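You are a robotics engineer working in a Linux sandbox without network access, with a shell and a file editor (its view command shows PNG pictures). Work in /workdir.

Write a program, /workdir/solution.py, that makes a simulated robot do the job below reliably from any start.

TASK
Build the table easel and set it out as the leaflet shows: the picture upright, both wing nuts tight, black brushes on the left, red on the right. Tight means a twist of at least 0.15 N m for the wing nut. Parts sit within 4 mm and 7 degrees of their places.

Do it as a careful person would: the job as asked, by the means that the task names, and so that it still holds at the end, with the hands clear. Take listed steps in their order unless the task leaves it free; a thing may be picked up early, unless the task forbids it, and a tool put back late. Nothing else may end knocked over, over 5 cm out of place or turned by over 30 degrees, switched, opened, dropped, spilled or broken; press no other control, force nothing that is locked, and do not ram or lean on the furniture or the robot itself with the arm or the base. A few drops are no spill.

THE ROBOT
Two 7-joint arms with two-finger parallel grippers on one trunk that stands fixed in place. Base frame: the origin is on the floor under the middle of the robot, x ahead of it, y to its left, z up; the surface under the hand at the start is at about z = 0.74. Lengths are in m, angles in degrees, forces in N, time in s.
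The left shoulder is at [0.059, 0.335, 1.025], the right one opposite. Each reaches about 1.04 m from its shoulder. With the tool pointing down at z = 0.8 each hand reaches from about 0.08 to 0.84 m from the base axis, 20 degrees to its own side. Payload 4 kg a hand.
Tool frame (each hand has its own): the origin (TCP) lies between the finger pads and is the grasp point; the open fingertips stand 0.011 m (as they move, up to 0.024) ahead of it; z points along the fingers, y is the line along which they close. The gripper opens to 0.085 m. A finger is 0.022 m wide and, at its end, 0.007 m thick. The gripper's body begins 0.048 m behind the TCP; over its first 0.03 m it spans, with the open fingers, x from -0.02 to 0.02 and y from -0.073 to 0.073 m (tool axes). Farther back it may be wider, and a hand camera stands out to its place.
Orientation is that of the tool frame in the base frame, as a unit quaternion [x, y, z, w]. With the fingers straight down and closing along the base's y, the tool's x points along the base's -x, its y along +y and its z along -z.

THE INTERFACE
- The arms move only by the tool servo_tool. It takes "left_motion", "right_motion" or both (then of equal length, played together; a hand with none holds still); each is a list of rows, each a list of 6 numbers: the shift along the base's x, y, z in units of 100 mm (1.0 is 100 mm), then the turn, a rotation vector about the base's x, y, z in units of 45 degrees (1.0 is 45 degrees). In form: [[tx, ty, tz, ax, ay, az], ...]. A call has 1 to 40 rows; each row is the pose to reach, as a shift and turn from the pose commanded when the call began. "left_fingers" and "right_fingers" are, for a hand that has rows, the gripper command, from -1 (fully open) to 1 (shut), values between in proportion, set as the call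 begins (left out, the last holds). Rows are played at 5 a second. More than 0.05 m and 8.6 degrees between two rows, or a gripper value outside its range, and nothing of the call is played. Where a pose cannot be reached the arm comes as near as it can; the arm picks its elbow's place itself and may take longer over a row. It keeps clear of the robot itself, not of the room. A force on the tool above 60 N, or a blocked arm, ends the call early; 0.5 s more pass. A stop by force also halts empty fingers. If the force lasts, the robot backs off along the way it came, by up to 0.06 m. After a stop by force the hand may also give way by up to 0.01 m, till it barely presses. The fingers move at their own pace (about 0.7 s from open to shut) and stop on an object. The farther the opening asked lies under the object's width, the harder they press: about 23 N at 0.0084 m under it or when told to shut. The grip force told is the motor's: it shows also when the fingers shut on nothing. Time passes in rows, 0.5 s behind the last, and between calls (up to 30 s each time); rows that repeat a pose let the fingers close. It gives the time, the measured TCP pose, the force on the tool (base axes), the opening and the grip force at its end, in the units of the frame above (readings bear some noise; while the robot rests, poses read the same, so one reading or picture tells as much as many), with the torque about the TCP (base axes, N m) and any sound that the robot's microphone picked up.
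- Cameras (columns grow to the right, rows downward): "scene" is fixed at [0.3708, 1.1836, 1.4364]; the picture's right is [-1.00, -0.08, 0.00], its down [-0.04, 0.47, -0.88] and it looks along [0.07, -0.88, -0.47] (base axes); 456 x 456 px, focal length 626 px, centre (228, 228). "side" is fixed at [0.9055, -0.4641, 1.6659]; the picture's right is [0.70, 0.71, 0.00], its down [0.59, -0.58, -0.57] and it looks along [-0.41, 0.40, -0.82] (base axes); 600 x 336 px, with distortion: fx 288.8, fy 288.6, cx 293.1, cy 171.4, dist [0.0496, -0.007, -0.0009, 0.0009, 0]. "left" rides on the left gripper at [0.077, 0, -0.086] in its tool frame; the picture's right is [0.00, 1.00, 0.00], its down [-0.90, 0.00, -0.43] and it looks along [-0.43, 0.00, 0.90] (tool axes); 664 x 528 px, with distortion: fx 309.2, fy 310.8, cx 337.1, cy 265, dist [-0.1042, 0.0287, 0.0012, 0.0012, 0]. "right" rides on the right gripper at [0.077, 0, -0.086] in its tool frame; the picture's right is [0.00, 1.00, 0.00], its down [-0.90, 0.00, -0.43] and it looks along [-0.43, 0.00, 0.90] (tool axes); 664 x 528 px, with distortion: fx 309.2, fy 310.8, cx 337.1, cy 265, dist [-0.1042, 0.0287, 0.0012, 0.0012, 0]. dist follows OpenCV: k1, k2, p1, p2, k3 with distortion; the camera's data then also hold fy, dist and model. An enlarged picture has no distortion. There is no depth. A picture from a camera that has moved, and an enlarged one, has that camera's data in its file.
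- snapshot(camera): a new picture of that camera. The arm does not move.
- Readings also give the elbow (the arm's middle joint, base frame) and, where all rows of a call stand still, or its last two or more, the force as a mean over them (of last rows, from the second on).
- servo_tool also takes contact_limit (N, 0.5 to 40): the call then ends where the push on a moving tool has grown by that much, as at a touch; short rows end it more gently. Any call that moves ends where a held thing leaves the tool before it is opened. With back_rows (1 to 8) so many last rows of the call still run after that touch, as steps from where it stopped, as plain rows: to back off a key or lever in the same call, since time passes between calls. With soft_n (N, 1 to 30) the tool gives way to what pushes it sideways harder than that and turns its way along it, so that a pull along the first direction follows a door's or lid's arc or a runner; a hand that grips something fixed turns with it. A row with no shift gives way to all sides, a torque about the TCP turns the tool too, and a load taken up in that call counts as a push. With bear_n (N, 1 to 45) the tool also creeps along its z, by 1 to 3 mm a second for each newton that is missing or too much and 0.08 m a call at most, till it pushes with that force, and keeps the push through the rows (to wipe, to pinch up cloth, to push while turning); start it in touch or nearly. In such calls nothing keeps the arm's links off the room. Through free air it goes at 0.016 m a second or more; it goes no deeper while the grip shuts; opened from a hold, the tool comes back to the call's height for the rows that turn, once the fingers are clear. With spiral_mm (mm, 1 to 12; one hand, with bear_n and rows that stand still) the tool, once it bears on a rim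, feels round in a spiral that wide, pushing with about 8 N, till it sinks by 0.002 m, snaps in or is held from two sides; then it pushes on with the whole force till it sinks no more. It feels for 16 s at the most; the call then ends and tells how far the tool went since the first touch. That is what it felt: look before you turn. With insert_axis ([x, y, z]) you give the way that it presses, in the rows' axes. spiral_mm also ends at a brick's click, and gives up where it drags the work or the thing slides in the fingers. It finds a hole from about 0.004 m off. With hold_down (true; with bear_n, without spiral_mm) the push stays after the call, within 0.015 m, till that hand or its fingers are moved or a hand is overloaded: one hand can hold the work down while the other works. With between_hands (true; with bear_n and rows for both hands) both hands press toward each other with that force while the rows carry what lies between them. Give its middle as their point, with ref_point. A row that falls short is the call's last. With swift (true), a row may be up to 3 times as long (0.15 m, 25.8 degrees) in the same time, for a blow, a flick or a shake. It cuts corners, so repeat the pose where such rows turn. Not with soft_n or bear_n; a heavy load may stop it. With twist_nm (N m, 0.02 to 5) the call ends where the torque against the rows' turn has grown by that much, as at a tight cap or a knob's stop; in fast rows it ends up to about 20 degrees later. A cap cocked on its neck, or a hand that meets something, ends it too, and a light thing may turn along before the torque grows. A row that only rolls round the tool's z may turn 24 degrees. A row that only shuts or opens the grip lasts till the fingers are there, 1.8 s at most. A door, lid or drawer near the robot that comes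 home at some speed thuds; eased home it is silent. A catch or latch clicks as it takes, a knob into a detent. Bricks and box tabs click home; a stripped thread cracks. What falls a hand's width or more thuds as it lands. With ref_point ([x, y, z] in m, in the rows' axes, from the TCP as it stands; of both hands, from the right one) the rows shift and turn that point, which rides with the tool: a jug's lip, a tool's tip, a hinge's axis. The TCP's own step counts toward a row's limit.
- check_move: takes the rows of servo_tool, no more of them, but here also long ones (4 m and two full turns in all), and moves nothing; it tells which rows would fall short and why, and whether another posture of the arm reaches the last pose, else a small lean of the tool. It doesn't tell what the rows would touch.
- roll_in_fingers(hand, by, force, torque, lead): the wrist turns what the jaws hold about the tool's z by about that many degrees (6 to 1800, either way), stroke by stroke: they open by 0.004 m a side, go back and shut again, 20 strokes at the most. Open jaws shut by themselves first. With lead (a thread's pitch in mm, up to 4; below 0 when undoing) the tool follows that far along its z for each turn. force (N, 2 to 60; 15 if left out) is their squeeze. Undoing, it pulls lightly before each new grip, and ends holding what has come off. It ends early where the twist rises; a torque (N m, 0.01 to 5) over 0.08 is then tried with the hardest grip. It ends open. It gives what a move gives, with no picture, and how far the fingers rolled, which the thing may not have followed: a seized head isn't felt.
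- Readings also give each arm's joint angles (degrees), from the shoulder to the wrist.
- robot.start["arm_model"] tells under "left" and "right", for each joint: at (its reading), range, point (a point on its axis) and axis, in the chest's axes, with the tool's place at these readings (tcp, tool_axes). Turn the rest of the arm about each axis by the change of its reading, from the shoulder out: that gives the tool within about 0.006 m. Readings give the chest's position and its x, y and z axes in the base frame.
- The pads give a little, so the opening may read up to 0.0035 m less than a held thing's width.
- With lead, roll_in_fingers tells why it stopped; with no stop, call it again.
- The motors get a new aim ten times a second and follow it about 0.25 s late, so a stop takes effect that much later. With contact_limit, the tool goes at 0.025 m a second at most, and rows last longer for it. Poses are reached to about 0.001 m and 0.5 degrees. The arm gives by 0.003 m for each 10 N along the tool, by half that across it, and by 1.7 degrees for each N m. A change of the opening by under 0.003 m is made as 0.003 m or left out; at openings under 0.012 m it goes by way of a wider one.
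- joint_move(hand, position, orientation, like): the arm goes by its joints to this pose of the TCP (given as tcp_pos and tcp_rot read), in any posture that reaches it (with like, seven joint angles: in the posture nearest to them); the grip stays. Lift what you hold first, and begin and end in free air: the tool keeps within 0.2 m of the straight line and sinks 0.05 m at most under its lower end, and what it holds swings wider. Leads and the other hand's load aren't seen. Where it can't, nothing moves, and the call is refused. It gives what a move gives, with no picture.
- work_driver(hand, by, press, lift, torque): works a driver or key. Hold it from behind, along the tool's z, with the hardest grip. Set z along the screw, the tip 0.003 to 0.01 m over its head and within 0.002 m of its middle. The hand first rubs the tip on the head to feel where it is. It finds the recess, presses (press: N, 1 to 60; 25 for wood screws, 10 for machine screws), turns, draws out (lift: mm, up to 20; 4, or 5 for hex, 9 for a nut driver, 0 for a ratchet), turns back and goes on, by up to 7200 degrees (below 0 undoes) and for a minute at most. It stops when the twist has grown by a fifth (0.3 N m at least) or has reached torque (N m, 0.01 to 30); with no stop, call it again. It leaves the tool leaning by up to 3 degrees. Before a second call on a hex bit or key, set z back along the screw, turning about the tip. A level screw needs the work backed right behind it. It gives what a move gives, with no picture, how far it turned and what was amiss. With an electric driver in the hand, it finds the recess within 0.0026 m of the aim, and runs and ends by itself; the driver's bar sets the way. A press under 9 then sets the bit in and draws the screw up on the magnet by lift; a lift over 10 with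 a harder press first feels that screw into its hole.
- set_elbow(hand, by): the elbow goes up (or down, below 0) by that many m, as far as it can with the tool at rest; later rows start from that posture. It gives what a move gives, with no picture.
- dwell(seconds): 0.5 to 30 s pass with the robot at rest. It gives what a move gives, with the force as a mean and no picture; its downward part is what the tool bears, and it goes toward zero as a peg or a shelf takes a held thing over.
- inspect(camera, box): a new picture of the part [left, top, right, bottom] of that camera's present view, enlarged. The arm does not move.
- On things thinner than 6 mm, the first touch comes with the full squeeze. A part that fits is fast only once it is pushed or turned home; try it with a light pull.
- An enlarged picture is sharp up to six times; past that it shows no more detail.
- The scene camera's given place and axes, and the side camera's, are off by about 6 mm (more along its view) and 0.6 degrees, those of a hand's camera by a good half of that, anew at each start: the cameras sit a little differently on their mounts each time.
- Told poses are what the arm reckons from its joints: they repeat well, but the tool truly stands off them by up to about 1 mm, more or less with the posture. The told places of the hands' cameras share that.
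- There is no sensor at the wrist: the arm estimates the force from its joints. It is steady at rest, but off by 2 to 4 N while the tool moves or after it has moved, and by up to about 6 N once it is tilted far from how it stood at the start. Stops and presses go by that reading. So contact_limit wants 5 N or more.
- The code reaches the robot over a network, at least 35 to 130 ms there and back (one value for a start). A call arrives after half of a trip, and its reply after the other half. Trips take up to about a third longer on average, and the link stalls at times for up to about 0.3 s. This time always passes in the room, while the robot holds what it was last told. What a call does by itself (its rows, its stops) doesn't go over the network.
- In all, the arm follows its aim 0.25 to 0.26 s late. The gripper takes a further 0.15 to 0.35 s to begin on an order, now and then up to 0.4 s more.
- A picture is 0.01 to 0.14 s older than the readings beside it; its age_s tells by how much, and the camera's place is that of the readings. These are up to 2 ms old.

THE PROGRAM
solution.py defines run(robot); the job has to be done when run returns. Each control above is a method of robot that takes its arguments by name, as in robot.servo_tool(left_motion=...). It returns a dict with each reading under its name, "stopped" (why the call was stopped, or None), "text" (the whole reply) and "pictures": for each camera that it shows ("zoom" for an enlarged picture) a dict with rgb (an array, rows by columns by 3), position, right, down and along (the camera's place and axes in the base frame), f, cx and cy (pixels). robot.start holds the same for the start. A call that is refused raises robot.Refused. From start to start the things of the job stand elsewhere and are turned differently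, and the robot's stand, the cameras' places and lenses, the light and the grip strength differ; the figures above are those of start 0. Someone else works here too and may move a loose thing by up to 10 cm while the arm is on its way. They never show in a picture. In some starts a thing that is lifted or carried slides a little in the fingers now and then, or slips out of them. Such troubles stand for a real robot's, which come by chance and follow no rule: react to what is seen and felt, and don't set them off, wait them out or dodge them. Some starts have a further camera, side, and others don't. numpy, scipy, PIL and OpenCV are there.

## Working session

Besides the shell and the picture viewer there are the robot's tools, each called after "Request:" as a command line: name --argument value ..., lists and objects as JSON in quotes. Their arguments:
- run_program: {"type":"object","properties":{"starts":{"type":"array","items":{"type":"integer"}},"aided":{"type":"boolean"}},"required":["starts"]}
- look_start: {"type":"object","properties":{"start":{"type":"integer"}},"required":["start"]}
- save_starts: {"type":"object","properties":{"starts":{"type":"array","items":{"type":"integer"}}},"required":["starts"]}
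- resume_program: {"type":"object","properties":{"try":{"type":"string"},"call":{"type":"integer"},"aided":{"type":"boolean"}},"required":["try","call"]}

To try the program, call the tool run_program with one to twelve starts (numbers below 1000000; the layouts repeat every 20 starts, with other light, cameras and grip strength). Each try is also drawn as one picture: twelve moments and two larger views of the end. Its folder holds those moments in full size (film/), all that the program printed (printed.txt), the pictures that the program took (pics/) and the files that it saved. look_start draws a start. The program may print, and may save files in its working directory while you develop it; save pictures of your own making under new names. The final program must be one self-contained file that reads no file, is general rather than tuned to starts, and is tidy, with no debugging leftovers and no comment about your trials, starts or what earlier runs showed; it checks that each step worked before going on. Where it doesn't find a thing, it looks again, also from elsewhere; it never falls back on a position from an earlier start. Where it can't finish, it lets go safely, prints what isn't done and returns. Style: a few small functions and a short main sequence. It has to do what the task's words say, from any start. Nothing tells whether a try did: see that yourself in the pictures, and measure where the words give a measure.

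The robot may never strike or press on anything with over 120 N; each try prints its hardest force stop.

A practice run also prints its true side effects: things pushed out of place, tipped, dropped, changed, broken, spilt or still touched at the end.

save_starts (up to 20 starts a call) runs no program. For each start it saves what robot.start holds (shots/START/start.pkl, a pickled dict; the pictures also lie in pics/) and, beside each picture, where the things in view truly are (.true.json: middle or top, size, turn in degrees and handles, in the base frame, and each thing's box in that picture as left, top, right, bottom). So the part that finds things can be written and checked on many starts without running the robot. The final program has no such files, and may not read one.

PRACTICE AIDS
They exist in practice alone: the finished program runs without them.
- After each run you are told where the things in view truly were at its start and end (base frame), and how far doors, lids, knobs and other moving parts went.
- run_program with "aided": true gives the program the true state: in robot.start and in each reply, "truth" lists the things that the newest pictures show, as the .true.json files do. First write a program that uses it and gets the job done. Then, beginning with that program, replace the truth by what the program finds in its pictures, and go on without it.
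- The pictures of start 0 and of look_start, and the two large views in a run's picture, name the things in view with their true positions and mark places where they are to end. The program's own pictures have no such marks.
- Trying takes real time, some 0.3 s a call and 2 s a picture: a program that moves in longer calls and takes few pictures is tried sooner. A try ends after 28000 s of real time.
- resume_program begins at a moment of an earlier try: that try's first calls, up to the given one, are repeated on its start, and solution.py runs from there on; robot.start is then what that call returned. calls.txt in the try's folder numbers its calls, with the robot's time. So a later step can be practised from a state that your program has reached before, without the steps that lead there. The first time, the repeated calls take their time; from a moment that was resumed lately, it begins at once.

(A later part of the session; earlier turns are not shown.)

```bash
cd /workdir; cat dev/c_kin.py dev/d_parts.py
```

```text
# ----------------------------------------------------------------------------------------------
# The arm's joints
# ----------------------------------------------------------------------------------------------
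EASY_RANGE = np.array([(-125, -60, -135, 2, -175, -10, -175), (125, 126, 135, 145, 175, 117, 175)])


class Chain:
    """Kinematics of one arm, worked for many postures at once."""

    def __init__(self, start, side):
        model = start['arm_model'][side]
        chest = shift(*start['chest position'])
        chest[:3, :3] = np.array(start['chest axes']).T
        self.at = np.array(model['at'])
        self.low, self.high = np.array(model['range']).T
        self.low, self.high = np.maximum(self.low, EASY_RANGE[0]), np.minimum(self.high, EASY_RANGE[1])
        self.points = carry(chest, model['point'])
        self.axes = unit(np.array(model['axis']) @ chest[:3, :3].T)
        self.tool = chest @ shift(*model['tcp'])
        self.tool[:3, :3] = Rotation.from_matrix(chest[:3, :3] @ np.array(model['tool_axes']).T).as_matrix()
        spread = np.random.default_rng(0).uniform(-1, 1, (48, 7))
        self.seeds = (0, 30, 0, 80, 0, 60, 0) + spread * (70, 20, 90, 25, 130, 25, 170)

    def forward(self, postures):
        """The tool's poses, and the joints' places and axes."""
        angles = np.radians(np.atleast_2d(postures) - self.at)
        poses = np.tile(np.eye(4), (len(angles), 1, 1))
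        places, axes = [], []
        for point, axis, angle in zip(self.points, self.axes, angles.T):
            places.append(poses[:, :3, :3] @ point + poses[:, :3, 3])
            axes.append(poses[:, :3, :3] @ axis)
            skew = np.cross(np.eye(3), axis)
            turned = np.eye(3) + np.sin(angle)[:, None, None] * skew + (1 - np.cos(angle))[:, None, None] * (skew @ skew)
            poses[:, :3, :3] = poses[:, :3, :3] @ turned
            poses[:, :3, 3] = places[-1] - poses[:, :3, :3] @ point
        return poses @ self.tool, np.stack(places, 1), np.stack(axes, 1)

    def solve(self, goal, postures, rounds=14):
        """Each posture moved as little as need be to bring the tool to the goal, and whether that worked."""
        postures = np.array(postures, float)
        for _ in range(rounds):
            poses, places, axes = self.forward(postures)
            twist = Rotation.from_matrix(goal[:3, :3] @ poses[:, :3, :3].transpose(0, 2, 1)).as_rotvec()
            error = np.c_[goal[:3, 3] - poses[:, :3, 3], 0.3 * twist]
            if np.abs(error).max() < 0.1 * MM:
                break
            jacobian = np.concatenate([np.cross(axes, poses[:, None, :3, 3] - places), 0.3 * axes], 2)
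            square = jacobian.transpose(0, 2, 1) @ jacobian + 1e-4 * np.eye(6)
            step = np.degrees(jacobian @ np.linalg.solve(square, error[..., None]))[..., 0]
            postures += step / np.maximum(1, np.abs(step).max(axis=1, keepdims=True) / 35)
        return postures, np.linalg.norm(error, axis=1) < 1 * MM

    def strain(self, postures):
        """A cost for postures: joints near their ends, a low elbow, or one that is swung inward."""
        room = np.minimum(postures - self.low, self.high - postures)
        elbows = self.forward(postures)[1][:, 3]
        inward = (self.points[0, 1] - elbows[:, 1]) * np.sign(self.points[0, 1])
        cost = (np.maximum(0, 1 - room / 24) ** 2).sum(axis=1) * 4 + (np.maximum(0, 1.3 - elbows[:, 2]) / 0.14) ** 2
        return cost + (np.maximum(0, inward - 0.1) / 0.12) ** 2 + np.where(room.min(axis=1) < 4, np.inf, 0)

    def track(self, postures, poses):
        """Where postures end up as the tool is servoed through the poses, and the most strain on the way."""
        postures = np.array(postures, float, ndmin=2)
        worst = np.zeros(len(postures))
        for pose in poses:
            going = np.isfinite(worst)
            if going.any():
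                postures[going], reached = self.solve(pose, postures[going])
                worst[going] = np.where(reached, np.maximum(worst[going], self.strain(postures[going])), np.inf)
        return postures, worst

    def best_posture(self, poses, near):
        """The posture at the first pose from which the tool goes through the others most easily, and its cost."""
        first = wrap(self.solve(poses[0], np.vstack([near, self.seeds]), rounds=22)[0])
        cost = self.track(first, path_through(poses, 0.1, 20))[1] + np.abs(first - near) @ (3, 3, 2, 2, 1, 1, 1) / 500
        return first[cost.argmin()], cost.min()


# ----------------------------------------------------------------------------------------------
# The kit, in mm. Each part's frame has x away from the robot, y to the left and z up as it is laid out.
# ----------------------------------------------------------------------------------------------
SIDES = {'right': -1, 'left': 1}
SOCKETS = shift(0.0572, 0, 0.055) @ ry(11)      # the top of the leaning block, in the base's frame
FOOT = SOCKETS @ shift(z=-0.030)                # midway between the feet of the uprights
CAMERA = shift(0.077, 0, -0.086) @ turn([-19.93, -19.93, 88.4])
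FULL_OPENING = 0.0853


def at(x=0.0, y=0.0, z=0.0):
    """A shift given in mm."""
    return shift(x * MM, y * MM, z * MM)


def base_shape():
    shape = Shape(8).block((-100, -150, 0), (100, 150, 18.4)).block((-21, -85, -40), (21, 85, 0), SOCKETS)
    for side in (-1, 1):
        shape.square(0, 60 * side, 0, 18.6, SOCKETS)
        shape.block((0, 128.2 * side - 14, 18), (90, 128.2 * side + 14, 53.6))
        shape.ring(18, 128.2 * side, 53.6, 5.4, count=12).ring(72, 128.2 * side, 53.6, 5.4, count=12)
        shape.solid((-88, 112 * side - 26, 18), (-36, 112 * side + 26, 19))
    return shape


def tray_shape(front, holder_x, holder_size):
    shape = Shape(10).solid((front, -115, 0), (front + 300, 115, 6))
    for inset in (0, 5):
        x0, x1, y = front + inset, front + 300 - inset, 115 - inset
        shape.outline([(x0, -y, 9.6), (x1, -y, 9.6), (x1, y, 9.6), (x0, y, 9.6)])
    for x in (front, front + 295):
        shape.solid((x, -115, 0), (x + 5, 115, 10))
    for y in (-115, 110):
        shape.solid((front, y, 0), (front + 300, y + 5, 10))
    width, length, height = holder_size
    return shape.block((holder_x - width / 2, -length / 2, 6), (holder_x + width / 2, length / 2, height))


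def wood_tray_shape():
    shape = tray_shape(-165, 108, (32.8, 168, 32.5))
    for x in (40, 62):
        shape.solid((x, -62, 6), (x + 8, -38, 25.5)).solid((x, 38, 6), (x + 8, 62, 25.5))
    return shape


def small_tray_shape():
    shape = tray_shape(-156, 117, (30, 200, 37.5))
    return shape.solid((-60, 18, 6), (-36, 32, 23)).solid((-60, 68, 6), (-36, 82, 23))


def upright_shape():
    shape = Shape(8).block((-9, -9, 0), (9, 9, 201), foot=True).solid((-7, -7, 201), (7, 7, 205))
    shape.ring(0, 0, 0, 3.1, frame=at(-9, 0, 50) @ ry(-90), count=12)
    return shape.rod((0, 0, 207), (0, 0, 223), 2.8, count=5).solid((-2, -2, 205), (2, 2, 226))


def peg_shape():
    shape = Shape().rod((-14, 0, 0), (-1, 0, 0), 7).rod((2, 0, 0), (23, 0, 0), 3).solid((-16, -5, -5), (0, 5, 5))
    return shape.ring(0, 0, 0, 6.8, frame=ry(90), wall=True).ring(0, 0, 0, 6.6, frame=at(-16) @ ry(-90), wall=True)


def slider_shape(length, thickness, lip):
    """The ledge or the clamp bar: a slat with two square holes and a lip along its front."""
    shape = Shape(6).block((-24, -length / 2, 0), (24, length / 2, thickness), foot=True)
    shape.block((-24, -length / 2, lip[0]), (-20, length / 2, lip[1]))
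    return shape.square(7, 60, thickness, 19.2).square(7, -60, thickness, 19.2)


def rail_shape():
    return Shape(6).block((-12, -80, 0), (12, 80, 10), foot=True).ring(0, 60, 10, 3.66).ring(0, -60, 10, 3.66)


def nut_shape():
    shape = Shape(2).rod((0, 0, 1), (0, 0, 8), 7, count=5).solid((-4.5, -4.5, 0), (4.5, 4.5, 9))
    shape.ring(0, 0, 0, 6.9, face=-Z, wall=True).ring(0, 0, 9, 6.9, wall=True).ring(0, 0, 9, 2.7, count=8)
    wing = np.array([(7, 2), (13, 5), (16, 15.3), (15.3, 17.2), (13, 18.1), (10, 18), (8.2, 16.5), (5.8, 9)])
    for side in (rz(0), rz(180)):
        shape.solid((-2, 8.5, 6), (2, 13.5, 17), side)
        for a, b in zip(wing, wing[1:]):
            count = int(np.ceil(np.linalg.norm(b - a) / 1.5))
            shape.edge((2, *a), (2, *b), X, frame=side, count=count).edge((-2, *a), (-2, *b), -X, frame=side, count=count)
    return shape


def pot_shape():
    shape = Shape().ring(0, 0, 42, 22, count=36).ring(0, 0, 42, 20, count=36).rod((0, 0, 4), (0, 0, 38), 22)
    for yaw in (0, 45, 90, 135):
        shape.solid((-20, -8.4, 0), (20, 8.4, 41), rz(yaw))
    return shape


def brush_shape():
    shape = Shape().rod((0, 0, 4), (0, 0, 35), 4.0, 4.46, count=8).rod((0, 0, 35), (0, 0, 60), 4.46, 4.8, count=6)
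    shape.rod((0, 0, 60), (0, 0, 85), 4.8, 5.3, count=6).rod((0, 0, 85), (0, 0, 110), 5.3, 4.9, count=6)
    return shape.solid((-3, -3, 0), (3, 3, 168))


SHAPES = {
    'base': base_shape(), 'wood tray': wood_tray_shape(), 'small tray': small_tray_shape(),
    'upright': upright_shape(), 'peg': peg_shape(), 'ledge': slider_shape(190, 16, (16, 23)),
    'picture': Shape(6).block((-6, -74, 0), (6, 74, 105), foot=True), 'clamp bar': slider_shape(170, 14.2, (-7, 0)),
    'head rail': rail_shape(), 'washer': Shape().ring(0, 0, 2, 9, count=32).ring(0, 0, 2, 3.4).solid((-6, -6, 0), (6, 6, 2)),
    'nut': nut_shape(), 'palette': Shape(5).block((-23, -55, 0), (23, 55, 16), foot=True), 'pot': pot_shape(),
    'brush': brush_shape(),
}

# Where the parts are packed, in their tray's frame.
PACKED = {
    'wood tray': [('upright', at(108, -60, 6)), ('upright', at(108, 60, 6)), ('ledge', at(0, 0, 6)),
                  ('picture', at(55, 0, 6)), ('clamp bar', at(-65, 0, 14.4)), ('head rail', at(-128, 0, 13))],
    'small tray': [('peg', at(-62, 75, 21)), ('peg', at(-62, 25, 21)), ('washer', at(-61, -25, 15)),
                   ('washer', at(-61, -75, 15)), ('palette', at(0, 0, 6))]
                  + [('brush', at(117, y, 6)) for y in (75, 25, -25, -75)],
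}


def finger_tip(opening):
    """How far the fingertips stand ahead of the TCP, in mm."""
    return np.sqrt(57 ** 2 - (opening / MM / 2 - 5) ** 2) - 32.7


@functools.lru_cache(maxsize=None)
def gripper_boxes(opening):
    """The gripper, its camera and the wrist in the tool's frame."""
    half, tip, shape = opening / MM / 2, finger_tip(opening), Shape()
    lean = np.degrees(np.arcsin((half - 5) / 57))
    for side in (rz(0), rz(180)):
        shape.solid((-11, half, tip - 38), (11, half + 7.3, tip), side)
        shape.solid((-8, half + 7, tip - 38), (8, half + 13.5, tip - 5), side)
        shape.solid((-14, half + 3, tip - 58), (14, half + 31, tip - 39), side)
        shape.solid((-19.5, -6, -6), (19.5, 6, 62), side @ at(0, 12.7, -77) @ rx(-lean))
        shape.solid((-14, -7, -48), (14, 8, 0), side @ at(0, half + 26, tip - 49) @ rx(36 - 0.85 * lean))
    shape.solid((-20, -37, -92), (20, 37, -48)).solid((-55, -20, -128), (-20, 20, -78)).solid((63, -22, -122), (100, 22, -80))
    shape.solid((-38, -38, -150), (38, 38, -90)).solid((-45, -45, -345), (45, 45, -150))
    return shape.solid((45, -47, -185), (75, 47, -150)).boxes


def pad_shape(opening):
    half, tip = opening / MM / 2, finger_tip(opening)
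    shape = Shape(4)
    for side in (rz(0), rz(180)):
        shape.block((-11.3, half, tip - 37), (11.3, half + 7.1, tip - 0.2), side, foot=True)
    return shape
```

```bash
cd /workdir; cat dev/e_hand.py dev/f_survey.py
```

```text
# ----------------------------------------------------------------------------------------------
# The hands and what stands around them
# ----------------------------------------------------------------------------------------------
class Trouble(Exception):
    """A step did not work."""


class Part:
    def __init__(self, kind, pose):
        self.kind, self.pose, self.shape = kind, pose, SHAPES[kind]
        self.seat = None        # once it is built in, its place in the base's frame

    @property
    def boxes(self):
        return self.pose @ self.shape.boxes


class Bench:
    """All that is known of the table."""

    def __init__(self, robot):
        self.parts = []
        self.clutter = NO_BOXES
        self.table = Shape().solid((0, -1000, 640), (1300, 1000, 740)).boxes
        self.hands = {side: Hand(robot, side, self) for side in SIDES}

    def all(self, kind):
        return [part for part in self.parts if part.kind == kind]

    @property
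    def base(self):
        return self.all('base')[0]

    def screens(self, *but):
        """The boxes of the parts, which may hide things from a camera."""
        return np.concatenate([NO_BOXES] + [part.boxes for part in self.parts if part not in but])

    def obstacles(self, hand, *but):
        return np.concatenate([self.screens(hand.load, *but), self.table, self.clutter, hand.other.boxes()])


class Hand:
    """One arm with its gripper and camera. pose is where the tool is meant to be, felt where it reads."""

    def __init__(self, robot, side, bench):
        self.robot, self.side, self.bench = robot, side, bench
        self.chain = Chain(robot.start, side)
        self.mount, self.bias = np.zeros(6), np.eye(4)
        self.lens = View(robot.start['pictures'][side], self.mount)
        self.load, self.hold = None, None       # the part in the fingers, and its pose in the tool's frame
        self.read(robot.start)
        self.pose = self.felt

    @property
    def other(self):
        return self.bench.hands['left' if self.side == 'right' else 'right']

    @property
    def felt(self):
        return self.told @ self.bias

    def boxes(self):
        """The gripper in the base frame."""
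        return self.pose @ gripper_boxes(round(self.opening, 3))

    def read(self, reply):
        self.told = shift(*reply[self.side + '_tcp_pos'])
        self.told[:3, :3] = Rotation.from_quat(reply[self.side + '_tcp_rot']).as_matrix()
        self.joints = np.array(reply[self.side + '_joint angles'], float)
        self.force = np.array(reply[self.side + '_ft_force'], float)
        self.torque = np.array(reply[self.side + '_ft_torque'], float)
        self.opening = reply[self.side + '_opening']
        if self.load:
            self.load.pose = self.felt @ self.hold

    def follow(self, poses, **options):
        """Plays one row for each pose. Gives the reason if it was stopped."""
        for first in range(0, len(poses), 40):
            some = poses[first:first + 40]
            rows = [[*(place_of(pose) - place_of(self.pose)) * 10, *turn_of(pose @ inv(self.pose)) / 45] for pose in some]
            reply = self.robot.servo_tool(**{self.side + '_motion': np.round(rows, 6).tolist()}, **options)
            self.read(reply)
            astray = reply['stopped'] or 'bear_n' in options or 'soft_n' in options
            self.pose = self.felt if astray else some[-1]
            if reply['stopped']:
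                return reply['stopped']
        return None

    def go(self, *poses, step=0.025, **options):
        return self.follow(path_through([self.pose, *poses], step)[1:], **options)

    def fingers(self, opening):
        command = float(np.clip(1 - 2 * opening / FULL_OPENING, -1, 1))
        self.follow([self.pose], **{self.side + '_fingers': command})

    def look(self, points=None):
        """A new picture from this hand's camera, enlarged about the points if they fill little of it."""
        box = None
        if points is not None:
            self.lens.told = self.felt @ CAMERA
            pixels = self.lens.project(points)
            middle, half = (pixels.max(axis=0) + pixels.min(axis=0)) / 2, np.ptp(pixels, axis=0) / 2 + 12
            half = np.array(self.lens.size) / 2 * max(0.2, *(2 * half / self.lens.size))
            if half[0] < 0.4 * self.lens.size[0]:
                middle = np.clip(middle, half, self.lens.size - half)
                box = [int(value) for value in (*middle - half, *middle + half)]
        if box:
            picture = self.robot.inspect(camera=self.side, box=box)['pictures']['zoom']
        else:
            picture = self.robot.snapshot(camera=self.side)['pictures'][self.side]
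        view = View(picture, self.mount)
        self.pose = view.told @ inv(CAMERA)
        self.bias = inv(self.told) @ self.pose
        view.screens = np.concatenate([self.boxes()[:11], self.other.boxes()])
        if self.load:
            self.load.pose = self.pose @ self.hold
        return view

    def travel(self, goal, then=()):
        """Takes the tool to the goal by a clear way, in a posture that lets it go on through the poses in then."""
        wanted, cost = self.chain.best_posture([goal, *then], self.joints)
        if not np.isfinite(cost):
            raise Trouble('the arm cannot reach there')
        onward = path_through([goal, *then], 0.1, 20)
        is_clear = self.clear_test(goal)
        for out, back in self.detours(goal, is_clear):
            leave, cross, arrive = line(self.pose, out, 0.03), line(out, back, 0.04), line(back, goal, 0.03)
            start, strain = self.chain.track(self.joints, leave)
            if not np.isfinite(strain[0]) or not is_clear(line(out, back, 0.015, 4)):
                continue
            end, strain = self.chain.track(start, cross + arrive)
            if np.isfinite(strain[0]) and self.chain.track(end, onward)[1][0] < cost + 0.6:
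                stop = self.follow(leave * (out is not self.pose) + cross + arrive * (back is not goal))
                break
            end, strain = self.chain.track(wanted, line(goal, back, 0.03))
            postures = np.linspace(start[0], end[0], int(np.abs(end - start).max() / 3) + 2)
            if np.isfinite(strain[0]) and is_clear(self.chain.forward(postures)[0]):
                stop = self.follow(leave * (out is not self.pose)) or self.swing(end[0]) or self.go(back, goal, step=0.03)
                break
        else:
            raise Trouble('there is no clear way for the arm')
        if stop or apart(self.felt, goal)[0] > 6 * MM:
            self.pose = self.felt
            raise Trouble(stop or 'the arm fell short')

    def clear_test(self, goal):
        """A test for poses on the way to the goal: they keep 2 cm from things, less only near its two ends."""
        body, obstacles = gripper_boxes(round(self.opening, 3)), self.bench.obstacles(self)
        if self.load:
            body = np.concatenate([body, self.hold @ self.load.shape.boxes])
        ends = [(place_of(end), clearance(end @ body, obstacles) - 1.5 * MM) for end in (self.pose, goal)]

        def margin(pose):
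            return min(0.02, *(gap + 0.06 * np.linalg.norm(place_of(pose) - place) for place, gap in ends))

        return lambda poses: all(clearance(pose @ body, obstacles, 0.021) > margin(pose) for pose in poses)

    def detours(self, goal, is_clear):
        """Pairs of poses above or before the tool and the goal, the shortest way first."""
        lifts = [(0, 0, up) for up in (0.03, 0.07, 0.12, 0.18, 0.26)]
        lifts += [(-back, 0, up) for back, up in ((0.03, 0.03), (0.07, 0.07), (0.12, 0.12), (0.12, 0.2), (0.1, 0), (0.2, 0.06))]
        outs, backs = ([end] + [moved(end, lift) for lift in lifts if is_clear(line(end, moved(end, lift), 0.015))]
                       for end in (self.pose, goal))
        return sorted(itertools.product(outs, backs), key=lambda pair: sum(
            np.linalg.norm(place_of(a) - place_of(b)) for a, b in zip((self.pose, *pair), (*pair, goal))))

    def swing(self, posture):
        """Moves the joints straight to the posture, a piece at a time."""
        for step in np.linspace(self.joints, posture, int(np.abs(posture - self.joints).max() / 70) + 2)[1:]:
            pose = self.chain.forward(step)[0][0]
            reply = self.robot.joint_move(hand=self.side, position=place_of(pose).tolist(), like=step.tolist(),
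                                          orientation=Rotation.from_matrix(pose[:3, :3]).as_quat().tolist())
            self.read(reply)
            self.pose = self.felt
            if reply['stopped']:
                return reply['stopped']
        return None

    def travel_to_easiest(self, goals):
        """Goes to one of the goals; the earlier ones in the list are the better."""
        body, obstacles = gripper_boxes(round(self.opening, 3)), self.bench.obstacles(self)
        goals = [goal for goal in goals if clearance(goal @ body, obstacles) > 0.02]
        costs = [self.chain.best_posture([goal], self.joints)[1] + 0.03 * rank for rank, goal in enumerate(goals)]
        if not goals:
            raise Trouble('there is no room for the hand')
        self.travel(goals[np.argmin(costs)])

    @property
    def yaw(self):
        return yaw_of(self.pose @ ry(180))

    def go_and_look(self, target, distance, yaws=None, leans=(10, 25, -10, 40), points=None):
        """A view of the target from about that distance, the wrist leant toward the shoulder."""
        yaws = self.yaw + np.array([0, 35, -35, 80, -80, 180]) if yaws is None else yaws
        axis = unit(np.cross(Z, self.chain.points[1] - target))
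        eye = place_of(CAMERA) + distance * unit((-0.26, 0, 0.97))
        self.travel_to_easiest([shift(*target) @ turn(axis * lean) @ pointing(yaw, 0) @ shift(*-eye)
                                for lean in leans for yaw in yaws])
        return self.look(points)

    def rise_to(self, x, y, z):
        """Goes to that place, pointing down."""
        self.travel_to_easiest([shift(x, y, z) @ pointing(self.yaw + more, 0) for more in (0, 25, -25, 60, -60)])

    def park(self):
        """Takes the hand out of the other's way."""
        place = np.array([0.38, 0.45 * SIDES[self.side], 1.1])
        if np.linalg.norm(place_of(self.pose) - place) > 0.03:
            self.rise_to(*place)


# ----------------------------------------------------------------------------------------------
# Finding things
# ----------------------------------------------------------------------------------------------
CELL = 0.002
CELLS = np.stack(np.meshgrid(np.arange(0.1, 1.05, CELL), np.arange(-0.8, 0.8, CELL), [0.0], indexing='ij'), -1)[:, :, 0]


def top_view(view, height):
    """The view's colours at the cells of a level plane, the table's grey as 1, and which cells it shows."""
    points = CELLS + height * Z
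    pixels = view.project(points)
    colours = view.sample(view.rgb, pixels).astype(np.float32) + 4
    shown = view.inside(pixels) & ~hidden_cells(view, height, view.screens)
    grey = shown & (colours.max(axis=2) < 1.3 * colours.min(axis=2)) & (colours.min(axis=2) > 60)
    return colours / np.median(colours[grey if grey.any() else shown], axis=0), shown


def hidden_cells(view, height, boxes):
    """The cells of a level plane that the boxes hide from the view."""
    eye, mask = place_of(view.pose), np.zeros(CELLS.shape[:2], np.uint8)
    for corners in corners_of(boxes).reshape(-1, 8, 3):
        if height < corners[:, 2].max() and corners[:, 2].min() < eye[2]:
            cast = eye + (corners - eye) * (eye[2] - height) / np.clip(eye[2] - corners[:, 2:], 0.005, eye[2] - height)
            cv2.fillConvexPoly(mask, cv2.convexHull(np.round((cast - CELLS[0, 0])[:, 1::-1] / CELL).astype(np.int32)), 1)
    return mask > 0


def is_wood(colours):
    return colours[..., 0] > 1.28 * colours[..., 2]


def is_felt(colours):
    return (colours[..., 1] > 1.05 * colours[..., 0]) & (colours[..., 1] > 0.95 * colours[..., 2]) & (colours[..., 0] < 0.6)


def vote(views, height, test):
    """For each cell, the share of the views that show it which find the test true."""
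    tops = [top_view(view, height) for view in views]
    return sum(shown & test(colours) for colours, shown in tops) / np.maximum(1, sum(shown for _, shown in tops))


def find_rectangle(votes, size, band, allowed=True):
    """The pose of a rectangle that has the votes in a band inside its outline and none outside, and its score."""
    best, pose = -np.inf, None
    offsets = np.stack(np.meshgrid(*[np.arange(-110, 111) * CELL] * 2, [0.0], indexing='ij'), -1)[:, :, 0]
    for yaw in range(-40, 41, 2):
        over = (np.abs(carry(rz(-yaw), offsets))[..., :2] - np.array(size) / 2).max(axis=2)
        inner, border = (over < 0) & (over > -band), (over >= 0) & (over < 0.014)
        scores = cv2.filter2D(votes, -1, inner / inner.sum() - border / border.sum(), borderType=cv2.BORDER_CONSTANT)
        scores = scores * allowed
        if scores.max() > best:
            best, pose = scores.max(), shift(*CELLS.reshape(-1, 3)[scores.argmax()] + 0.74 * Z) @ rz(yaw)
    return pose, best


def locate(views, shape, guess, reach, turning, screens=NO_BOXES):
    """A shape that lies flat within reach mm and turning degrees of the guess: its pose and the views' support."""
    step = max(1.0, reach / 8)
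    pose, _ = search(views, shape, guess, grid((reach, step), (reach, step), None, None, None, (turning, step * 0.6)), step, screens)
    return refine(views, shape, pose, (step * 2, step * 2, 0.3, 0.05, 0.05, step), (step + 1, 2, 1, 0.7), screens)


def find_base(bench):
    """Looks over the table with both hands till the base is found."""
    views = []
    for ahead in (0.42, 0.52, 0.32):
        for side, hand in bench.hands.items():
            hand.rise_to(ahead, 0.24 * SIDES[side], 1.15)
        views += [hand.look() for hand in bench.hands.values()]
        pose, score = find_rectangle(vote(views, 0.76, is_wood), (0.2, 0.3), 0.1)
        if score > 0.5:
            bench.parts.append(Part('base', pose))
            return views
    raise Trouble('the base was not found')


def calibrate(hand):
    """Finds how the hand's camera sits on its mount, from its fingers and from views of the base all round."""
    base, views, places = hand.bench.base, [], []
    first, way = hand.yaw, np.sign(hand.joints[6])
    for yaw, distance, leans in ((140, 0.32, (10, 25, -5)), (80, 0.26, (30, 15, 0)), (20, 0.3, (15, 30, 0))):
        views.append(hand.go_and_look(carry(base.pose, (0, 0, 0.03)), distance, first + way * (yaw + np.array([0, 25])), leans))
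        pose, _ = search(views[-1:], base.shape, base.pose, grid((22, 2), (22, 2), (8, 8), None, None, (3, 1.5)), 2)
        places.append(place_of(refine(views[-1:], base.shape, pose, (4, 4, 8, 0.3, 0.3, 2), (4, 3, 2, 1))[0]))
    terms = np.concatenate([np.c_[np.eye(3)[:, :2], -view.pose[:3, :3]] for view in views])
    solution = np.linalg.lstsq(terms, np.concatenate(places - base.pose[2, 3] * Z), rcond=None)[0]
    hand.mount[:3] += solution[2:] / MM
    guess = shift(*solution[:2], base.pose[2, 3]) @ rz(yaw_of(pose))
    base.pose, support = refine(views, base.shape, guess, (3, 3, 0.3, 0.02, 0.02, 2), (3, 2, 1.5, 1, 0.7),
                                fingers=pad_shape(hand.opening))
    trace('calibrate', hand.side, hand.mount, base.pose, support)
    if support < 0.5:
        raise Trouble('the base does not look as it should')
    return views


def find_tray(bench, hand, kind, middle, views):
    """The tray on that hand's side of the base, and the parts packed in it."""
    beside = (CELLS[..., 1] - bench.base.pose[1, 3]) * SIDES[hand.side] > 0.2
    pose, score = find_rectangle(vote(views, 0.748, is_felt), (0.26, 0.22), 0.02, beside)
    pose = pose @ at(-middle)
    view = hand.go_and_look(carry(pose, (-0.02, 0, 0)), 0.42)
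    packed = np.concatenate([place @ SHAPES[name].boxes for name, place in PACKED[kind]])
    pose, _ = search([view], SHAPES[kind], pose, grid((78, 3), (15, 3), None, None, None, (4, 2)), 2.5)
    pose, support = locate([view], SHAPES[kind], pose, 6, 2, pose @ packed)
    trace(kind, pose, score, support)
    bench.parts += [Part(kind, pose)] + [Part(name, pose @ place) for name, place in PACKED[kind]]
    return view


def survey(bench):
    left, right = bench.hands['left'], bench.hands['right']
    views = find_base(bench)
    left.park()
    views += calibrate(right)
    views.append(find_tray(bench, right, 'small tray', -23, views))
    right.park()
    views += calibrate(left)
    views.append(find_tray(bench, left, 'wood tray', -35, views))
    return views
```

```bash
cd /workdir; cat dev/g_grips.py dev/devtail.py dev/main.py dev/build.sh; cat /tmp/p.py; cat /tmp/q.py; cat dev/tools.py 2>/dev/null || cat tools.py
```

```text
# ----------------------------------------------------------------------------------------------
# Choosing grips
# ----------------------------------------------------------------------------------------------
class Grip:
    """The tool's pose in a part's frame. The pads lie about the point and reach under mm below it."""

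    def __init__(self, point, yaw, tilt, width, under, cost=0.0, play=14):
        sine, cosine = np.sin(np.radians(max(abs(tilt), 0.01))), np.cos(np.radians(tilt))
        behind = under * sine / cosine
        ahead = min(under * cosine / sine, 22 / cosine - behind)
        way = 1 if tilt >= 0 else -1
        corner = at(*point) @ rz(yaw) @ at(way * (behind - ahead) / 2, 0, -under)
        self.pose = corner @ pointing(0, tilt) @ at(-11 * way, 0, -finger_tip(width * MM))
        self.width, self.open, self.cost = width * MM, (width + play) * MM, cost


def slat_grips(width, height, unders, end, middle=True):
    """Across a slat, at its middle or, leaning outward, at either end."""
    grips = [Grip((0, 0, height), yaw, tilt, width, under, abs(tilt) / 60 - under / 30, 10)
             for yaw in (-90, 90) for tilt in (0, -20, 20, -35, 35) for under in unders if middle]
    return grips + [Grip((0, side * end, height), -90 * side * np.sign(tilt), tilt, width, under, 0.5 + abs(tilt) / 100 - under / 30, 10)
                    for side in (-1, 1) for tilt in (38, 48, 58, -55, -62) for under in unders]


ROUND = range(-180, 180, 30)
GRIPS = {
    'upright': [Grip((0, 0, height), 0, tilt, 18, 14, abs(tilt - 50) / 40 + height / 200, 20)
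                for height in (125, 145) for tilt in (42, 50, 58)],
    'peg': [Grip((-19, 0, 0), 0, tilt, 14, 10, abs(tilt - 45) / 40) for tilt in (38, 45, 52)],
    'ledge': slat_grips(48, 9, (7.5,), 80, middle=False),
    'picture': [Grip((0, y, 95), yaw, tilt, 12, 10, abs(tilt) / 60 + abs(y) / 60, 12)
                for yaw in (-90, 90) for tilt in (0, -15, 15, -28, 28) for y in (0, -22, 22)],
    'clamp bar': slat_grips(48, 7, (5.5, 11), 70),
    'head rail': slat_grips(24, 5, (3.5, 9), 62),
    'washer': [Grip((0, 0, 1), yaw, tilt, 18, 3.5, abs(tilt) / 60, 10) for yaw in ROUND for tilt in (0, -20, 20, -35, 35)],
    'palette': [Grip((0, 0, 9), yaw, tilt, 46, 6, abs(tilt) / 60, 10) for yaw in (-90, 90) for tilt in (0, -15, 15, -30, 30)],
    'pot': [Grip((0, 0, 30), yaw, tilt, 44, 14, abs(tilt) / 80) for yaw in ROUND for tilt in (0, -25, 25, -45, 45)],
    'brush': [Grip((0, 0, 95), yaw, tilt, 10.4, 12, abs(tilt - 50) / 40) for yaw in ROUND for tilt in (42, 50, 58)],
}

# For each kind of part: how far it is lifted, the step that takes it home (mm, in its own frame), and
# the turns about its z that it may take in its seat.
HANDLING = {
    'upright': (45, (0, 0, -30), [0]), 'peg': (25, (26, 0, 0), [0]), 'ledge': (40, (0, 0, -169), [0]),
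    'picture': (45, (0, 0, -12), [0]), 'clamp bar': (35, (0, 0, -48), [0]), 'head rail': (30, (0, 0, -21), [0]),
    'washer': (25, (0, 0, -11), ROUND), 'palette': (30, (0, 0, -6), [0, 180]), 'pot': (50, (0, 0, -10), ROUND),
    'brush': (50, (0, 0, -35), ROUND),
}
HOVER = 0.012       # the gap before a seat's mouth at which a part is lined up
READY = 0.06        # how far the fingers stand back from a part before they take it


def before(seat, kind, gap):
    """The part's pose with that gap left to the mouth of its seat."""
    step = np.array(HANDLING[kind][1]) * MM
    return seat @ shift(*-step - gap * unit(step))


def crowding(poses, opening, obstacles):
    """A cost for how near to things the gripper comes at the poses."""
    gripper = gripper_boxes(round(opening, 3))
    tips = min(clearance(pose @ gripper[[0, 1, 5, 6]], obstacles, 0.004) for pose in poses)
    body = min(clearance(pose @ np.delete(gripper, [0, 1, 5, 6], axis=0), obstacles, 0.015) for pose in poses)
    return np.inf if tips < 0.5 * MM or body < 2 * MM else (0.004 - tips) * 100 + (0.015 - body) * 80


def stations(part, grip, goal):
    """The tool's poses from before the part is taken to after it is let go."""
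    taken, placed = part.pose @ grip.pose, goal @ grip.pose
    lifted = moved(taken, HANDLING[part.kind][0] * MM * Z)
    return [taken @ shift(z=-READY), taken, lifted, before(goal, part.kind, HOVER) @ grip.pose, placed, placed @ shift(z=-0.04)]


def plan(bench, part, goals, grips=None, sides=SIDES):
    """The best hand, grip and goal for taking the part to one of the goals."""
    obstacles = np.concatenate([bench.screens(part), bench.table, bench.clutter])
    options = []
    for grip in grips or GRIPS[part.kind]:
        if clearance(grip.pose @ gripper_boxes(round(grip.width, 3))[10:], part.shape.boxes) < 2 * MM:
            continue
        taking = grip.cost + crowding(stations(part, grip, goals[0])[:2], grip.open, obstacles)
        taking += crowding([part.pose @ grip.pose], grip.width, obstacles)
        for goal in goals if np.isfinite(taking) else ():
            poses = stations(part, grip, goal)
            swing = abs(yaw_of(goal @ inv(part.pose))) / 150
            placing = crowding(path_through(poses[3:], 0.05), grip.width + 8 * MM, obstacles) if swing < 0.8 or len(goals) < 3 else np.inf
            for side in sides:
                across = max(0, (bench.base.pose[1, 3] - part.pose[1, 3]) * SIDES[side]) * 6
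                options.append((taking + placing + swing + across, side, grip, goal, poses))
    best = (np.inf,)
    for cost, side, grip, goal, poses in sorted(options, key=lambda option: option[0])[:150]:
        if cost >= best[0] - 0.2:
            break
        hand = bench.hands[side]
        best = min(best, (cost + hand.chain.best_posture(poses, hand.joints)[1], hand, grip, goal), key=lambda option: option[0])
    if not np.isfinite(best[0]):
        raise Trouble(f'no grip on the {part.kind} is within reach')
    trace('plan', part.kind, best[0], best[1].side, best[2].pose)
    return best[1:]


import pickle, time
np.set_printoptions(precision=2, suppress=True, linewidth=200)
def fmt(v):
    if isinstance(v, np.ndarray) and v.shape == (4, 4):
        return '<%s|%s>' % (' '.join('%.1f' % x for x in v[:3, 3] * 1000), ' '.join('%.1f' % x for x in turn_of(v)))
    if isinstance(v, (float, np.floating)): return '%.3g' % v
    return str(v)
class Spy:
    def __init__(self, robot):
        self.r = robot; self.n = 0; self.t = robot.start.get('time', 0); self.views = []
        self.start = robot.start; self.Refused = robot.Refused; self.last = robot.start
    def __getattr__(self, name):
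        def call(**kw):
            r = getattr(self.r, name)(**kw); self.n += 1; self.t = r.get('time', self.t)
            if 'time' in r: self.last = r
            if r.get('stopped') or r.get('sound'): trace('  *', name, r.get('stopped'), r.get('sound') or '')
            return r
        return call
SPY = None
LOGF = []
def trace(*a):
    LOGF.append('[%d %.0fs] ' % (SPY.n if SPY else 0, SPY.t if SPY else 0) + ' '.join(fmt(v) for v in a))
    if not SPY: print(LOGF[-1])
def state_of(bench):
    return dict(parts=[{k: v for k, v in vars(p).items() if k != 'shape'} for p in bench.parts], clutter=bench.clutter,
                hands={s: dict(mount=h.mount.copy(), bias=h.bias, pose=h.pose, hold=h.hold, opening=h.opening, joints=h.joints,
                               load=bench.parts.index(h.load) if h.load else None) for s, h in bench.hands.items()})
def restore(bench, st):
    bench.parts = []
    for d in st['parts']:
        p = Part(d['kind'], d['pose']); vars(p).update(d); bench.parts.append(p)
    bench.clutter = st['clutter']
    for s, d in st['hands'].items():
        h = bench.hands[s]; h.mount[:] = d['mount']; h.bias, h.pose, h.hold = d['bias'], d['pose'], d['hold']
        h.load = bench.parts[d['load']] if d['load'] is not None else None
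STATES = {}
LOOKS = []
_look = Hand.look
def look(self, *a, **k):
    v = _look(self, *a, **k)
    LOOKS.append(dict(n=SPY.n, side=self.side, screens=v.screens, state=state_of(self.bench)))
    return v
Hand.look = look
def checkpoint(bench, name):
    STATES[SPY.n] = state_of(bench); trace('=== checkpoint', name)
def dev_run(robot, body, resume=None):
    global SPY
    SPY = Spy(robot)
    if resume:
        old = pickle.load(open('/workdir/runs/%s/dev.pkl' % resume[0], 'rb'))
        SPY.start = {**old['start'], **{k: v for k, v in robot.start.items() if k != 'pictures'}}
        SPY.start['pictures'] = old['start']['pictures']; SPY.start['arm_model'] = old['start']['arm_model']; SPY.n = resume[1]
        STATES.update({k: v for k, v in old['states'].items() if k <= resume[1]})
    t0 = time.time()
    try:
        bench = Bench(SPY)
        if resume: restore(bench, old['states'][resume[1]])
        body(bench)
    except Exception:
        import traceback; trace(traceback.format_exc()[-900:]); print(LOGF[-1][-300:])
    trace('real', time.time() - t0, 'cpu', time.process_time()); print(LOGF[-1])
    open('log.txt', 'w').write('\n'.join(LOGF) + '\n')
    pickle.dump(dict(start=SPY.start, states=STATES, looks=LOOKS), open('dev.pkl', 'wb'))
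def body(bench):
    survey(bench); checkpoint(bench,'survey')
    R=bench.hands['right']; T=bench.all('small tray')[0].pose
    for tgt,yaw in (((-0.12,-0.03,0),-30),((0.05,-0.14,0),-90),((0.21,0.0,0),-180),((0.21,0.25,0),-180)):
        R.travel(R.viewpoint(carry(T,tgt),0.42,yaw,18)); R.look(); trace('view',R.joints)
def run(robot): dev_run(robot, body)
#!/bin/bash
# dev build: sources + tracing harness + the given main
cd /workdir; cat dev/[a-z]_*.py dev/devtail.py ${1:-dev/main.py} > solution.py; python3 -c "import ast;ast.parse(open('solution.py').read())"; python3 -m pyflakes solution.py 2>/dev/null | grep -v "imported but\|redefinition" | head
exec(open('dev/tools.py').read())
def truth(n):
    T={}
    for f in glob.glob(f'shots/{n}/pics/*.true.json'):
        for t in json.load(open(f))['things']: T.setdefault(t['name'],set()).add((*t['centre'],t['yaw']+90))
    return {k:sorted(v) for k,v in T.items()}
def make(n):
    S=pickle.load(open(f'shots/{n}/start.pkl','rb')); b=Bench(types.SimpleNamespace(start=S)); T=truth(n)
    P=lambda k,i=0: shift(*T[k][i][:2],.74)@rz(T[k][i][3])
    b.parts.append(Part('base',P('easel base')))
    for kind,k in (('wood tray','easel ledge'),('small tray','four well china palette')):
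        b.parts+=[Part(kind,P(k))]+[Part(nm,P(k)@pl) for nm,pl in PACKED[kind]]
    for i in (0,1): b.parts.append(Part('pot',shift(*T['blue water pot'][i][:2],T['blue water pot'][i][2]-.021)))
    return b
SEATS=[('upright',0,FOOT@at(0,-60)),('upright',1,FOOT@at(0,60)),('peg',0,FOOT@at(-9,60,50)),('peg',1,FOOT@at(-9,-60,50)),('ledge',0,FOOT@at(-7,0,57)),('picture',0,FOOT@at(-15.5,0,73)),('clamp bar',0,FOOT@at(-7,0,178)),('head rail',0,FOOT@at(0,0,205)),('washer',0,FOOT@at(0,60,215)),('washer',1,FOOT@at(0,-60,215)),('palette',0,at(-62.2,0,18.4)),('pot',0,at(-62.2,112.2,18.4)),('pot',1,at(-62.2,-112.2,18.4)),('brush',0,at(72,128.2,18.4)),('brush',2,at(18,128.2,18.4)),('brush',1,at(72,-128.2,18.4)),('brush',3,at(18,-128.2,18.4))]
def desc(T):
    z=T[:3,2]; return 't%.0f>%.0f c%.0f'%(np.degrees(np.arccos(-z[2])),np.degrees(np.arctan2(-z[1],-z[0])),yaw_of(T@ry(180)))
if __name__=='__main__':
  for n in map(int,sys.argv[1:]):
    b=make(n); out=[]; log=[]; trace=lambda *a: log.append(a); t=time.time()
    for kind,i,seat in SEATS:
        p=b.all(kind)[i]; goals=[b.base.pose@seat@rz(a) for a in HANDLING[kind][2]]
        try:
            h,g,goal=plan(b,p,goals); poses=stations(p,g,goal); q,c=h.chain.best_posture(poses,h.joints); h.joints=h.chain.track(q,path_through(poses,.1,20))[0][0]
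            out.append('%s %s %.1f %s y%.0f j7 %.0f'%(kind[:4],h.side[0],log[-1][2],desc(p.pose@g.pose),g.pose[1,3]*1000,q[6]))
        except Trouble: out.append(kind[:4]+' FAIL'); goal=goals[0]
        p.pose=goal
    print(n,'%.0fs'%(time.time()-t),' | '.join(out))
__name__='x'
exec(open('/tmp/p.py').read())
b=make(int(sys.argv[1])); names=lambda: sum([[p.kind]*len(p.shape.boxes) for p in b.parts],[])
for k,(kind,i,seat) in enumerate(SEATS):
    p=b.all(kind)[i]; goal=b.base.pose@seat
    if str(k) in sys.argv[2:]:
        O=[(q.kind,q.boxes) for q in b.parts if q is not p]+[('table',b.table)]
        for g in GRIPS[kind][:int(os.environ.get('N',5))]:
            st=stations(p,g,goal); out=[]
            for T,o in ((st[1],g.open),(st[1],g.width),(st[3],g.width+.008),(line(st[3],st[4],.09)[0],g.width+.008),(st[4],g.width+.008)):
                G=T@gripper_boxes(round(o,3)); c=min((round(clearance(G[j:j+1],B)*1000,1),nm,j) for j in range(len(G)) for nm,B in O); out.append('%.1f %s %d'%c)
            qs=[]
            for h in b.hands.values():
                q,c=h.chain.best_posture(st,h.joints); qs.append('%.1f %s->%s'%(c,q.round().astype(int),h.chain.track(q,path_through(st[:-1],.1,20))[0][0].round().astype(int)) if np.isfinite(c) else '-')
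            print(kind,desc(g.pose),out,qs)
    p.pose=goal
import sys, pickle, glob, os
for f in sorted(glob.glob('/workdir/dev/[a-z]_*.py')):
    exec(compile(open(f).read(),f,'exec'))
exec(open('/workdir/dev/devtail.py').read())
np.set_printoptions(precision=2, suppress=True, linewidth=200)
def draw(view, items, k=1, img=None):
    im = cv2.resize(np.ascontiguousarray(view.rgb[:,:,::-1]),None,fx=k,fy=k,interpolation=cv2.INTER_CUBIC) if img is None else img
    for shape,pose in items:
        P,T=view.contour(shape,pose)
        for u,v in view.project(carry(pose,P)):
            cv2.circle(im,(int(round(((u+.5)*k-.5)*16)),int(round(((v+.5)*k-.5)*16))),16,(255,0,255),-1,cv2.LINE_AA,4)
    return im
def sheet(ims, cols, w=None, out='/tmp/a.png'):
    if w: ims=[cv2.resize(i,(w,int(i.shape[0]*w/i.shape[1])),interpolation=cv2.INTER_AREA) for i in ims]
    w=max(i.shape[1] for i in ims); h=max(i.shape[0] for i in ims); rows=(len(ims)+cols-1)//cols
    M=np.zeros((rows*h,cols*w,3),np.uint8)
    for i,im in enumerate(ims): M[(i//cols)*h:(i//cols)*h+im.shape[0],(i%cols)*w:(i%cols)*w+im.shape[1]]=im
    cv2.imwrite(out,M)
def ortho(view, frame, xr, yr, res):
    xs=np.arange(xr[1],xr[0],-res); ys=np.arange(yr[1],yr[0],-res)
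    G=np.stack(np.meshgrid(xs,ys,indexing='ij'),-1); G=np.concatenate([G,np.zeros_like(G[...,:1])],-1)*MM
    im=np.ascontiguousarray(view.sample(view.rgb,view.project(carry(frame,G)))[:,:,::-1])
    for x in np.arange(np.ceil(xr[0]/20)*20,xr[1],20):
        r=min(im.shape[0]-1,int((xr[1]-x)/res)); im[r,::4]=(255,255,0); cv2.putText(im,f'{x:.0f}',(0,r),0,.35,(255,0,0))
    for y in np.arange(np.ceil(yr[0]/20)*20,yr[1],20):
        c=min(im.shape[1]-1,int((yr[1]-y)/res)); im[::4,c]=(255,255,0); cv2.putText(im,f'{y:.0f}',(c,10),0,.35,(255,0,0))
    return im
def fit_dims(views, build, par, free, mounts=(), reaches=(5,4,3,2,1.5,1,1,.7,.7), per_view=0.0, quiet=False):
    """build(par)->[(shape,pose)]; free names; mounts: arrays adjusted in place; per_view: sigma mm of own camera offsets"""
    par=dict(par); base=[v.mount for v in views]; own=np.zeros((len(views),6))
    m0=[m.copy() for m in mounts]
    def setx(x):
        p=dict(par); p.update(zip(free,x[:len(free)])); k=len(free)
        for m in mounts: m[:]=x[k:k+6]; k+=6
        for i,v in enumerate(views): v.mount=base[i]+(x[k+6*i:k+6*i+6] if per_view else 0)
        return p
    x=np.r_[[par[k] for k in free],*mounts,own.ravel() if per_view else []]
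    w0=np.r_[[1/20]*len(free),*[[1/4]*3+[1/.5]*3]*len(mounts),([1/per_view]*3+[1/(per_view*.15)]*3)*len(views) if per_view else []]
    x0=x.copy()
    for reach in reaches:
        items=build(setx(x)); M=[]
        for vi,v in enumerate(views):
            for ii,(s,T) in enumerate(items):
                P,D=v.contour(s,T,np.concatenate([NO_BOXES]+[T2@s2.boxes for jj,(s2,T2) in enumerate(items) if jj!=ii])); A=s.contour(carry(inv(T),place_of(v.pose)))[0]; idx=np.array([np.abs(A-p_).sum(1).argmin() for p_ in P],int)
                if len(P)==0: continue
                px,n,sc=v.trace(T,P,D); off,st=v.find_edges(px,n,np.maximum(reach*sc,2))
                ok=st>0.05
                M.append((vi,ii,idx[ok],(px+n*off[:,None])[ok],n[ok],sc[ok]))
        def res(x,items=None,only=None,r0=None):
            p=setx(x); items=items or build(p); out=[]
            for j,(vi,ii,idx,q,n,sc) in enumerate(M):
                if only is not None and vi!=only: out.append(r0[j]); continue
                s,T=items[ii]; v=views[vi]
                P=s.contour(carry(inv(T),place_of(v.pose)))[0][idx]
                out.append(((v.project(carry(T,P))-q)*n).sum(1)/sc)
            return out
        R0=res(x); r=np.concatenate(R0); nf=len(free); nm=nf+6*len(mounts)
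        J=np.stack([(np.concatenate(res(x+1e-3*np.eye(len(x))[k],None if k<nf else items,(k-nm)//6 if k>=nm else None,R0))-r)/1e-3 for k in range(len(x))],1)
        d=np.zeros(len(x))
        for it in range(12):
            e=r+J@d; c=max(reach*(0.6 if it<4 else .25),.2); w=1/(1+(e/c)**2)**2/0.3**2
            d=np.linalg.solve(J.T@(J*w[:,None])+np.diag(w0**2),-J.T@(w*r)-w0**2*(x-x0))
        x=x+d
    p=setx(x); e=r+J@d
    if not quiet:
        print('n',len(e),'inl',np.mean(abs(e)<.3).round(2),'med',np.median(abs(e)).round(3)); print({k:round(float(p[k]),2) for k in free}); print(*mounts)
    fit_dims.own=x[nm:].reshape(-1,6)
    for i,v in enumerate(views): v.mount=base[i]
    return p
def tool_of(rd,s):
    T=shift(*rd[s+'_tcp_pos']); T[:3,:3]=Rotation.from_quat(rd[s+'_tcp_rot']).as_matrix(); return T
import json
CAMT=shift(.077,0,-.086)@turn([-19.93,-19.93,88.4])
def from_run(run,n,mount):
    j=json.load(open(f'/workdir/runs/{run}/pics/{n}.json')); j['rgb']=cv2.imread(f'/workdir/runs/{run}/pics/{n}.png')[:,:,::-1]
    return View(j,mount)
def hit(v,px,frame):
    o=carry(inv(frame),place_of(v.pose)); d=v.rays(px)@frame[:3,:3]
    return (o+d*(-o[2]/d[:,2:]))*1000

def draw_boxes(view,boxes,im,k=1,col=(0,255,0)):
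    C=corners_of(boxes).reshape(-1,8,3)
    for c in C:
        for a in range(8):
            for b in (1,2,4):
                if a&b: continue
                P=np.linspace(c[a],c[a|b],8)
                if carry(inv(view.pose),P)[:,2].min()<0.01: continue
                cv2.polylines(im,[((view.project(P)+.5)*k).astype(np.int32)],False,col,1,cv2.LINE_AA)
    return im
import types
def load_run(run):
    d=glob.glob(f'/workdir/runs/{run}*')[0]; D=pickle.load(open(d+'/dev.pkl','rb')); D['dir']=d
    return D
def bench_at(D,st):
    b=Bench(types.SimpleNamespace(start=D['start'])); restore(b,st)
    for s,h in b.hands.items():
        h.opening=st['hands'][s]['opening']; h.joints=st['hands'][s]['joints']; h.told=h.pose@inv(h.bias)
    return b
def view_at(D,n,mount=None):
    l=[l for l in D['looks'] if l['n']==n][0]
    f=sorted(glob.glob(D['dir']+'/pics/*.png'),key=lambda f:int(f.split('/')[-1].split('_')[0]))[-len(D['looks']):][[l['n'] for l in D['looks']].index(n)]; j=json.load(open(f[:-3]+'json')); j['rgb']=cv2.imread(f)[:,:,::-1]
    v=View(j,l['state']['hands'][l['side']]['mount'] if mount is None else mount,l['screens']); v.side=l['side']; v.n=n; v.state=l['state']
    return v
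def views_of(D):
    st=D['states'][max(D['states'])] if D['states'] else D['looks'][-1]['state']
    return [view_at(D,l['n'],st['hands'][l['side']]['mount']) for l in D['looks']]
```

View /workdir/start0/pics/000_side.png

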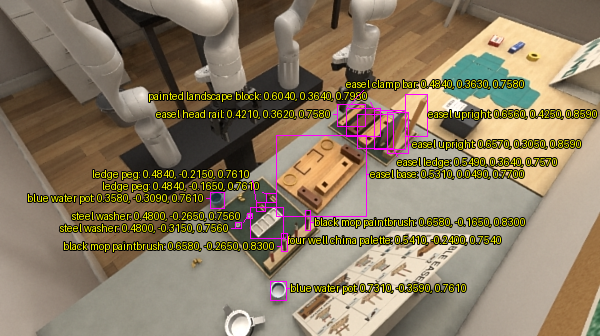

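```bash
cd /workdir; ls runs runs/00*/pics | head -150; cat dev/mont.py; nproc; free -g
```

```text
runs:
002_start0
003_start0
004_start0
005_start0
006_start0
007_start0
008_start16
008_start2

runs/002_start0/pics:
000_left.json
000_left.png
000_right.json
000_right.png
000_scene.json
000_scene.png
000_side.json
000_side.png
002_right.json
002_right.png
004_right.json
004_right.png
005_zoom.json
005_zoom.png
006_zoom.json
006_zoom.png
007_zoom.json
007_zoom.png
008_zoom.json
008_zoom.png
009_zoom.json
009_zoom.png

runs/003_start0/pics:
000_left.json
000_left.png
000_right.json
000_right.png
000_scene.json
000_scene.png
000_side.json
000_side.png
003_right.json
003_right.png
004_zoom.json
004_zoom.png
005_zoom.json
005_zoom.png
006_zoom.json
006_zoom.png

runs/004_start0/pics:
000_left.json
000_left.png
000_right.json
000_right.png
000_scene.json
000_scene.png
000_side.json
000_side.png
003_zoom.json
003_zoom.png
004_zoom.json
004_zoom.png
005_zoom.json
005_zoom.png
006_zoom.json
006_zoom.png
007_zoom.json
007_zoom.png
008_zoom.json
008_zoom.png
009_zoom.json
009_zoom.png
010_zoom.json
010_zoom.png
014_right.json
014_right.png
015_zoom.json
015_zoom.png
016_zoom.json
016_zoom.png
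017_zoom.json
017_zoom.png
020_right.json
020_right.png
022_right.json
022_right.png
024_zoom.json
024_zoom.png
025_zoom.json
025_zoom.png
028_right.json
028_right.png
030_right.json
030_right.png
034_left.json
034_left.png
036_left.json
036_left.png
037_zoom.json
037_zoom.png
038_zoom.json
038_zoom.png
040_left.json
040_left.png
043_left.json
043_left.png
045_left.json
045_left.png
048_left.json
048_left.png
049_zoom.json
049_zoom.png
050_zoom.json
050_zoom.png
051_zoom.json
051_zoom.png
052_zoom.json
052_zoom.png
053_zoom.json
053_zoom.png
054_zoom.json
054_zoom.png

runs/005_start0/pics:
000_left.json
000_left.png
000_right.json
000_right.png
000_scene.json
000_scene.png
000_side.json
000_side.png
003_left.json
003_left.png
004_zoom.json
004_zoom.png
007_left.json
007_left.png
008_zoom.json
008_zoom.png
010_left.json
010_left.png
011_zoom.json
011_zoom.png
014_left.json
014_left.png
015_zoom.json
import sys,cv2,numpy as np
# mont.py out cols width rot files...
out,cols,w,rot=sys.argv[1],int(sys.argv[2]),int(sys.argv[3]),int(sys.argv[4])
ims=[]
for f in sys.argv[5:]:
    im=cv2.imread(f)
    if rot: im=im[::-1,::-1]
    im=cv2.resize(im,(w,int(im.shape[0]*w/im.shape[1])),interpolation=cv2.INTER_AREA if w<im.shape[1] else cv2.INTER_CUBIC)
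    cv2.putText(im,f.split('/')[-1][:-4],(4,14),0,0.45,(0,255,255),1)
    ims.append(im)
h=max(i.shape[0] for i in ims); rows=(len(ims)+cols-1)//cols
M=np.zeros((rows*h,cols*w,3),np.uint8)
for i,im in enumerate(ims): M[(i//cols)*h:(i//cols)*h+im.shape[0],(i%cols)*w:(i%cols+1)*w]=im
cv2.imwrite(out,M)
2
               total        used        free      shared  buff/cache   available
Mem:               3           0           3           0           0           3
Swap:              0           0           0
```

```bash
cd /workdir; python3 dev/mont.py /tmp/a.png 3 560 0 runs/002_start0/pics/00[4-9]_*.png; python3 dev/mont.py /tmp/b.png 4 420 0 $(ls runs/005_start0/pics/*.png | grep -v 000_ | head -16); ls runs/005_start0/pics/*.png | wc -l
```

```text
67
```

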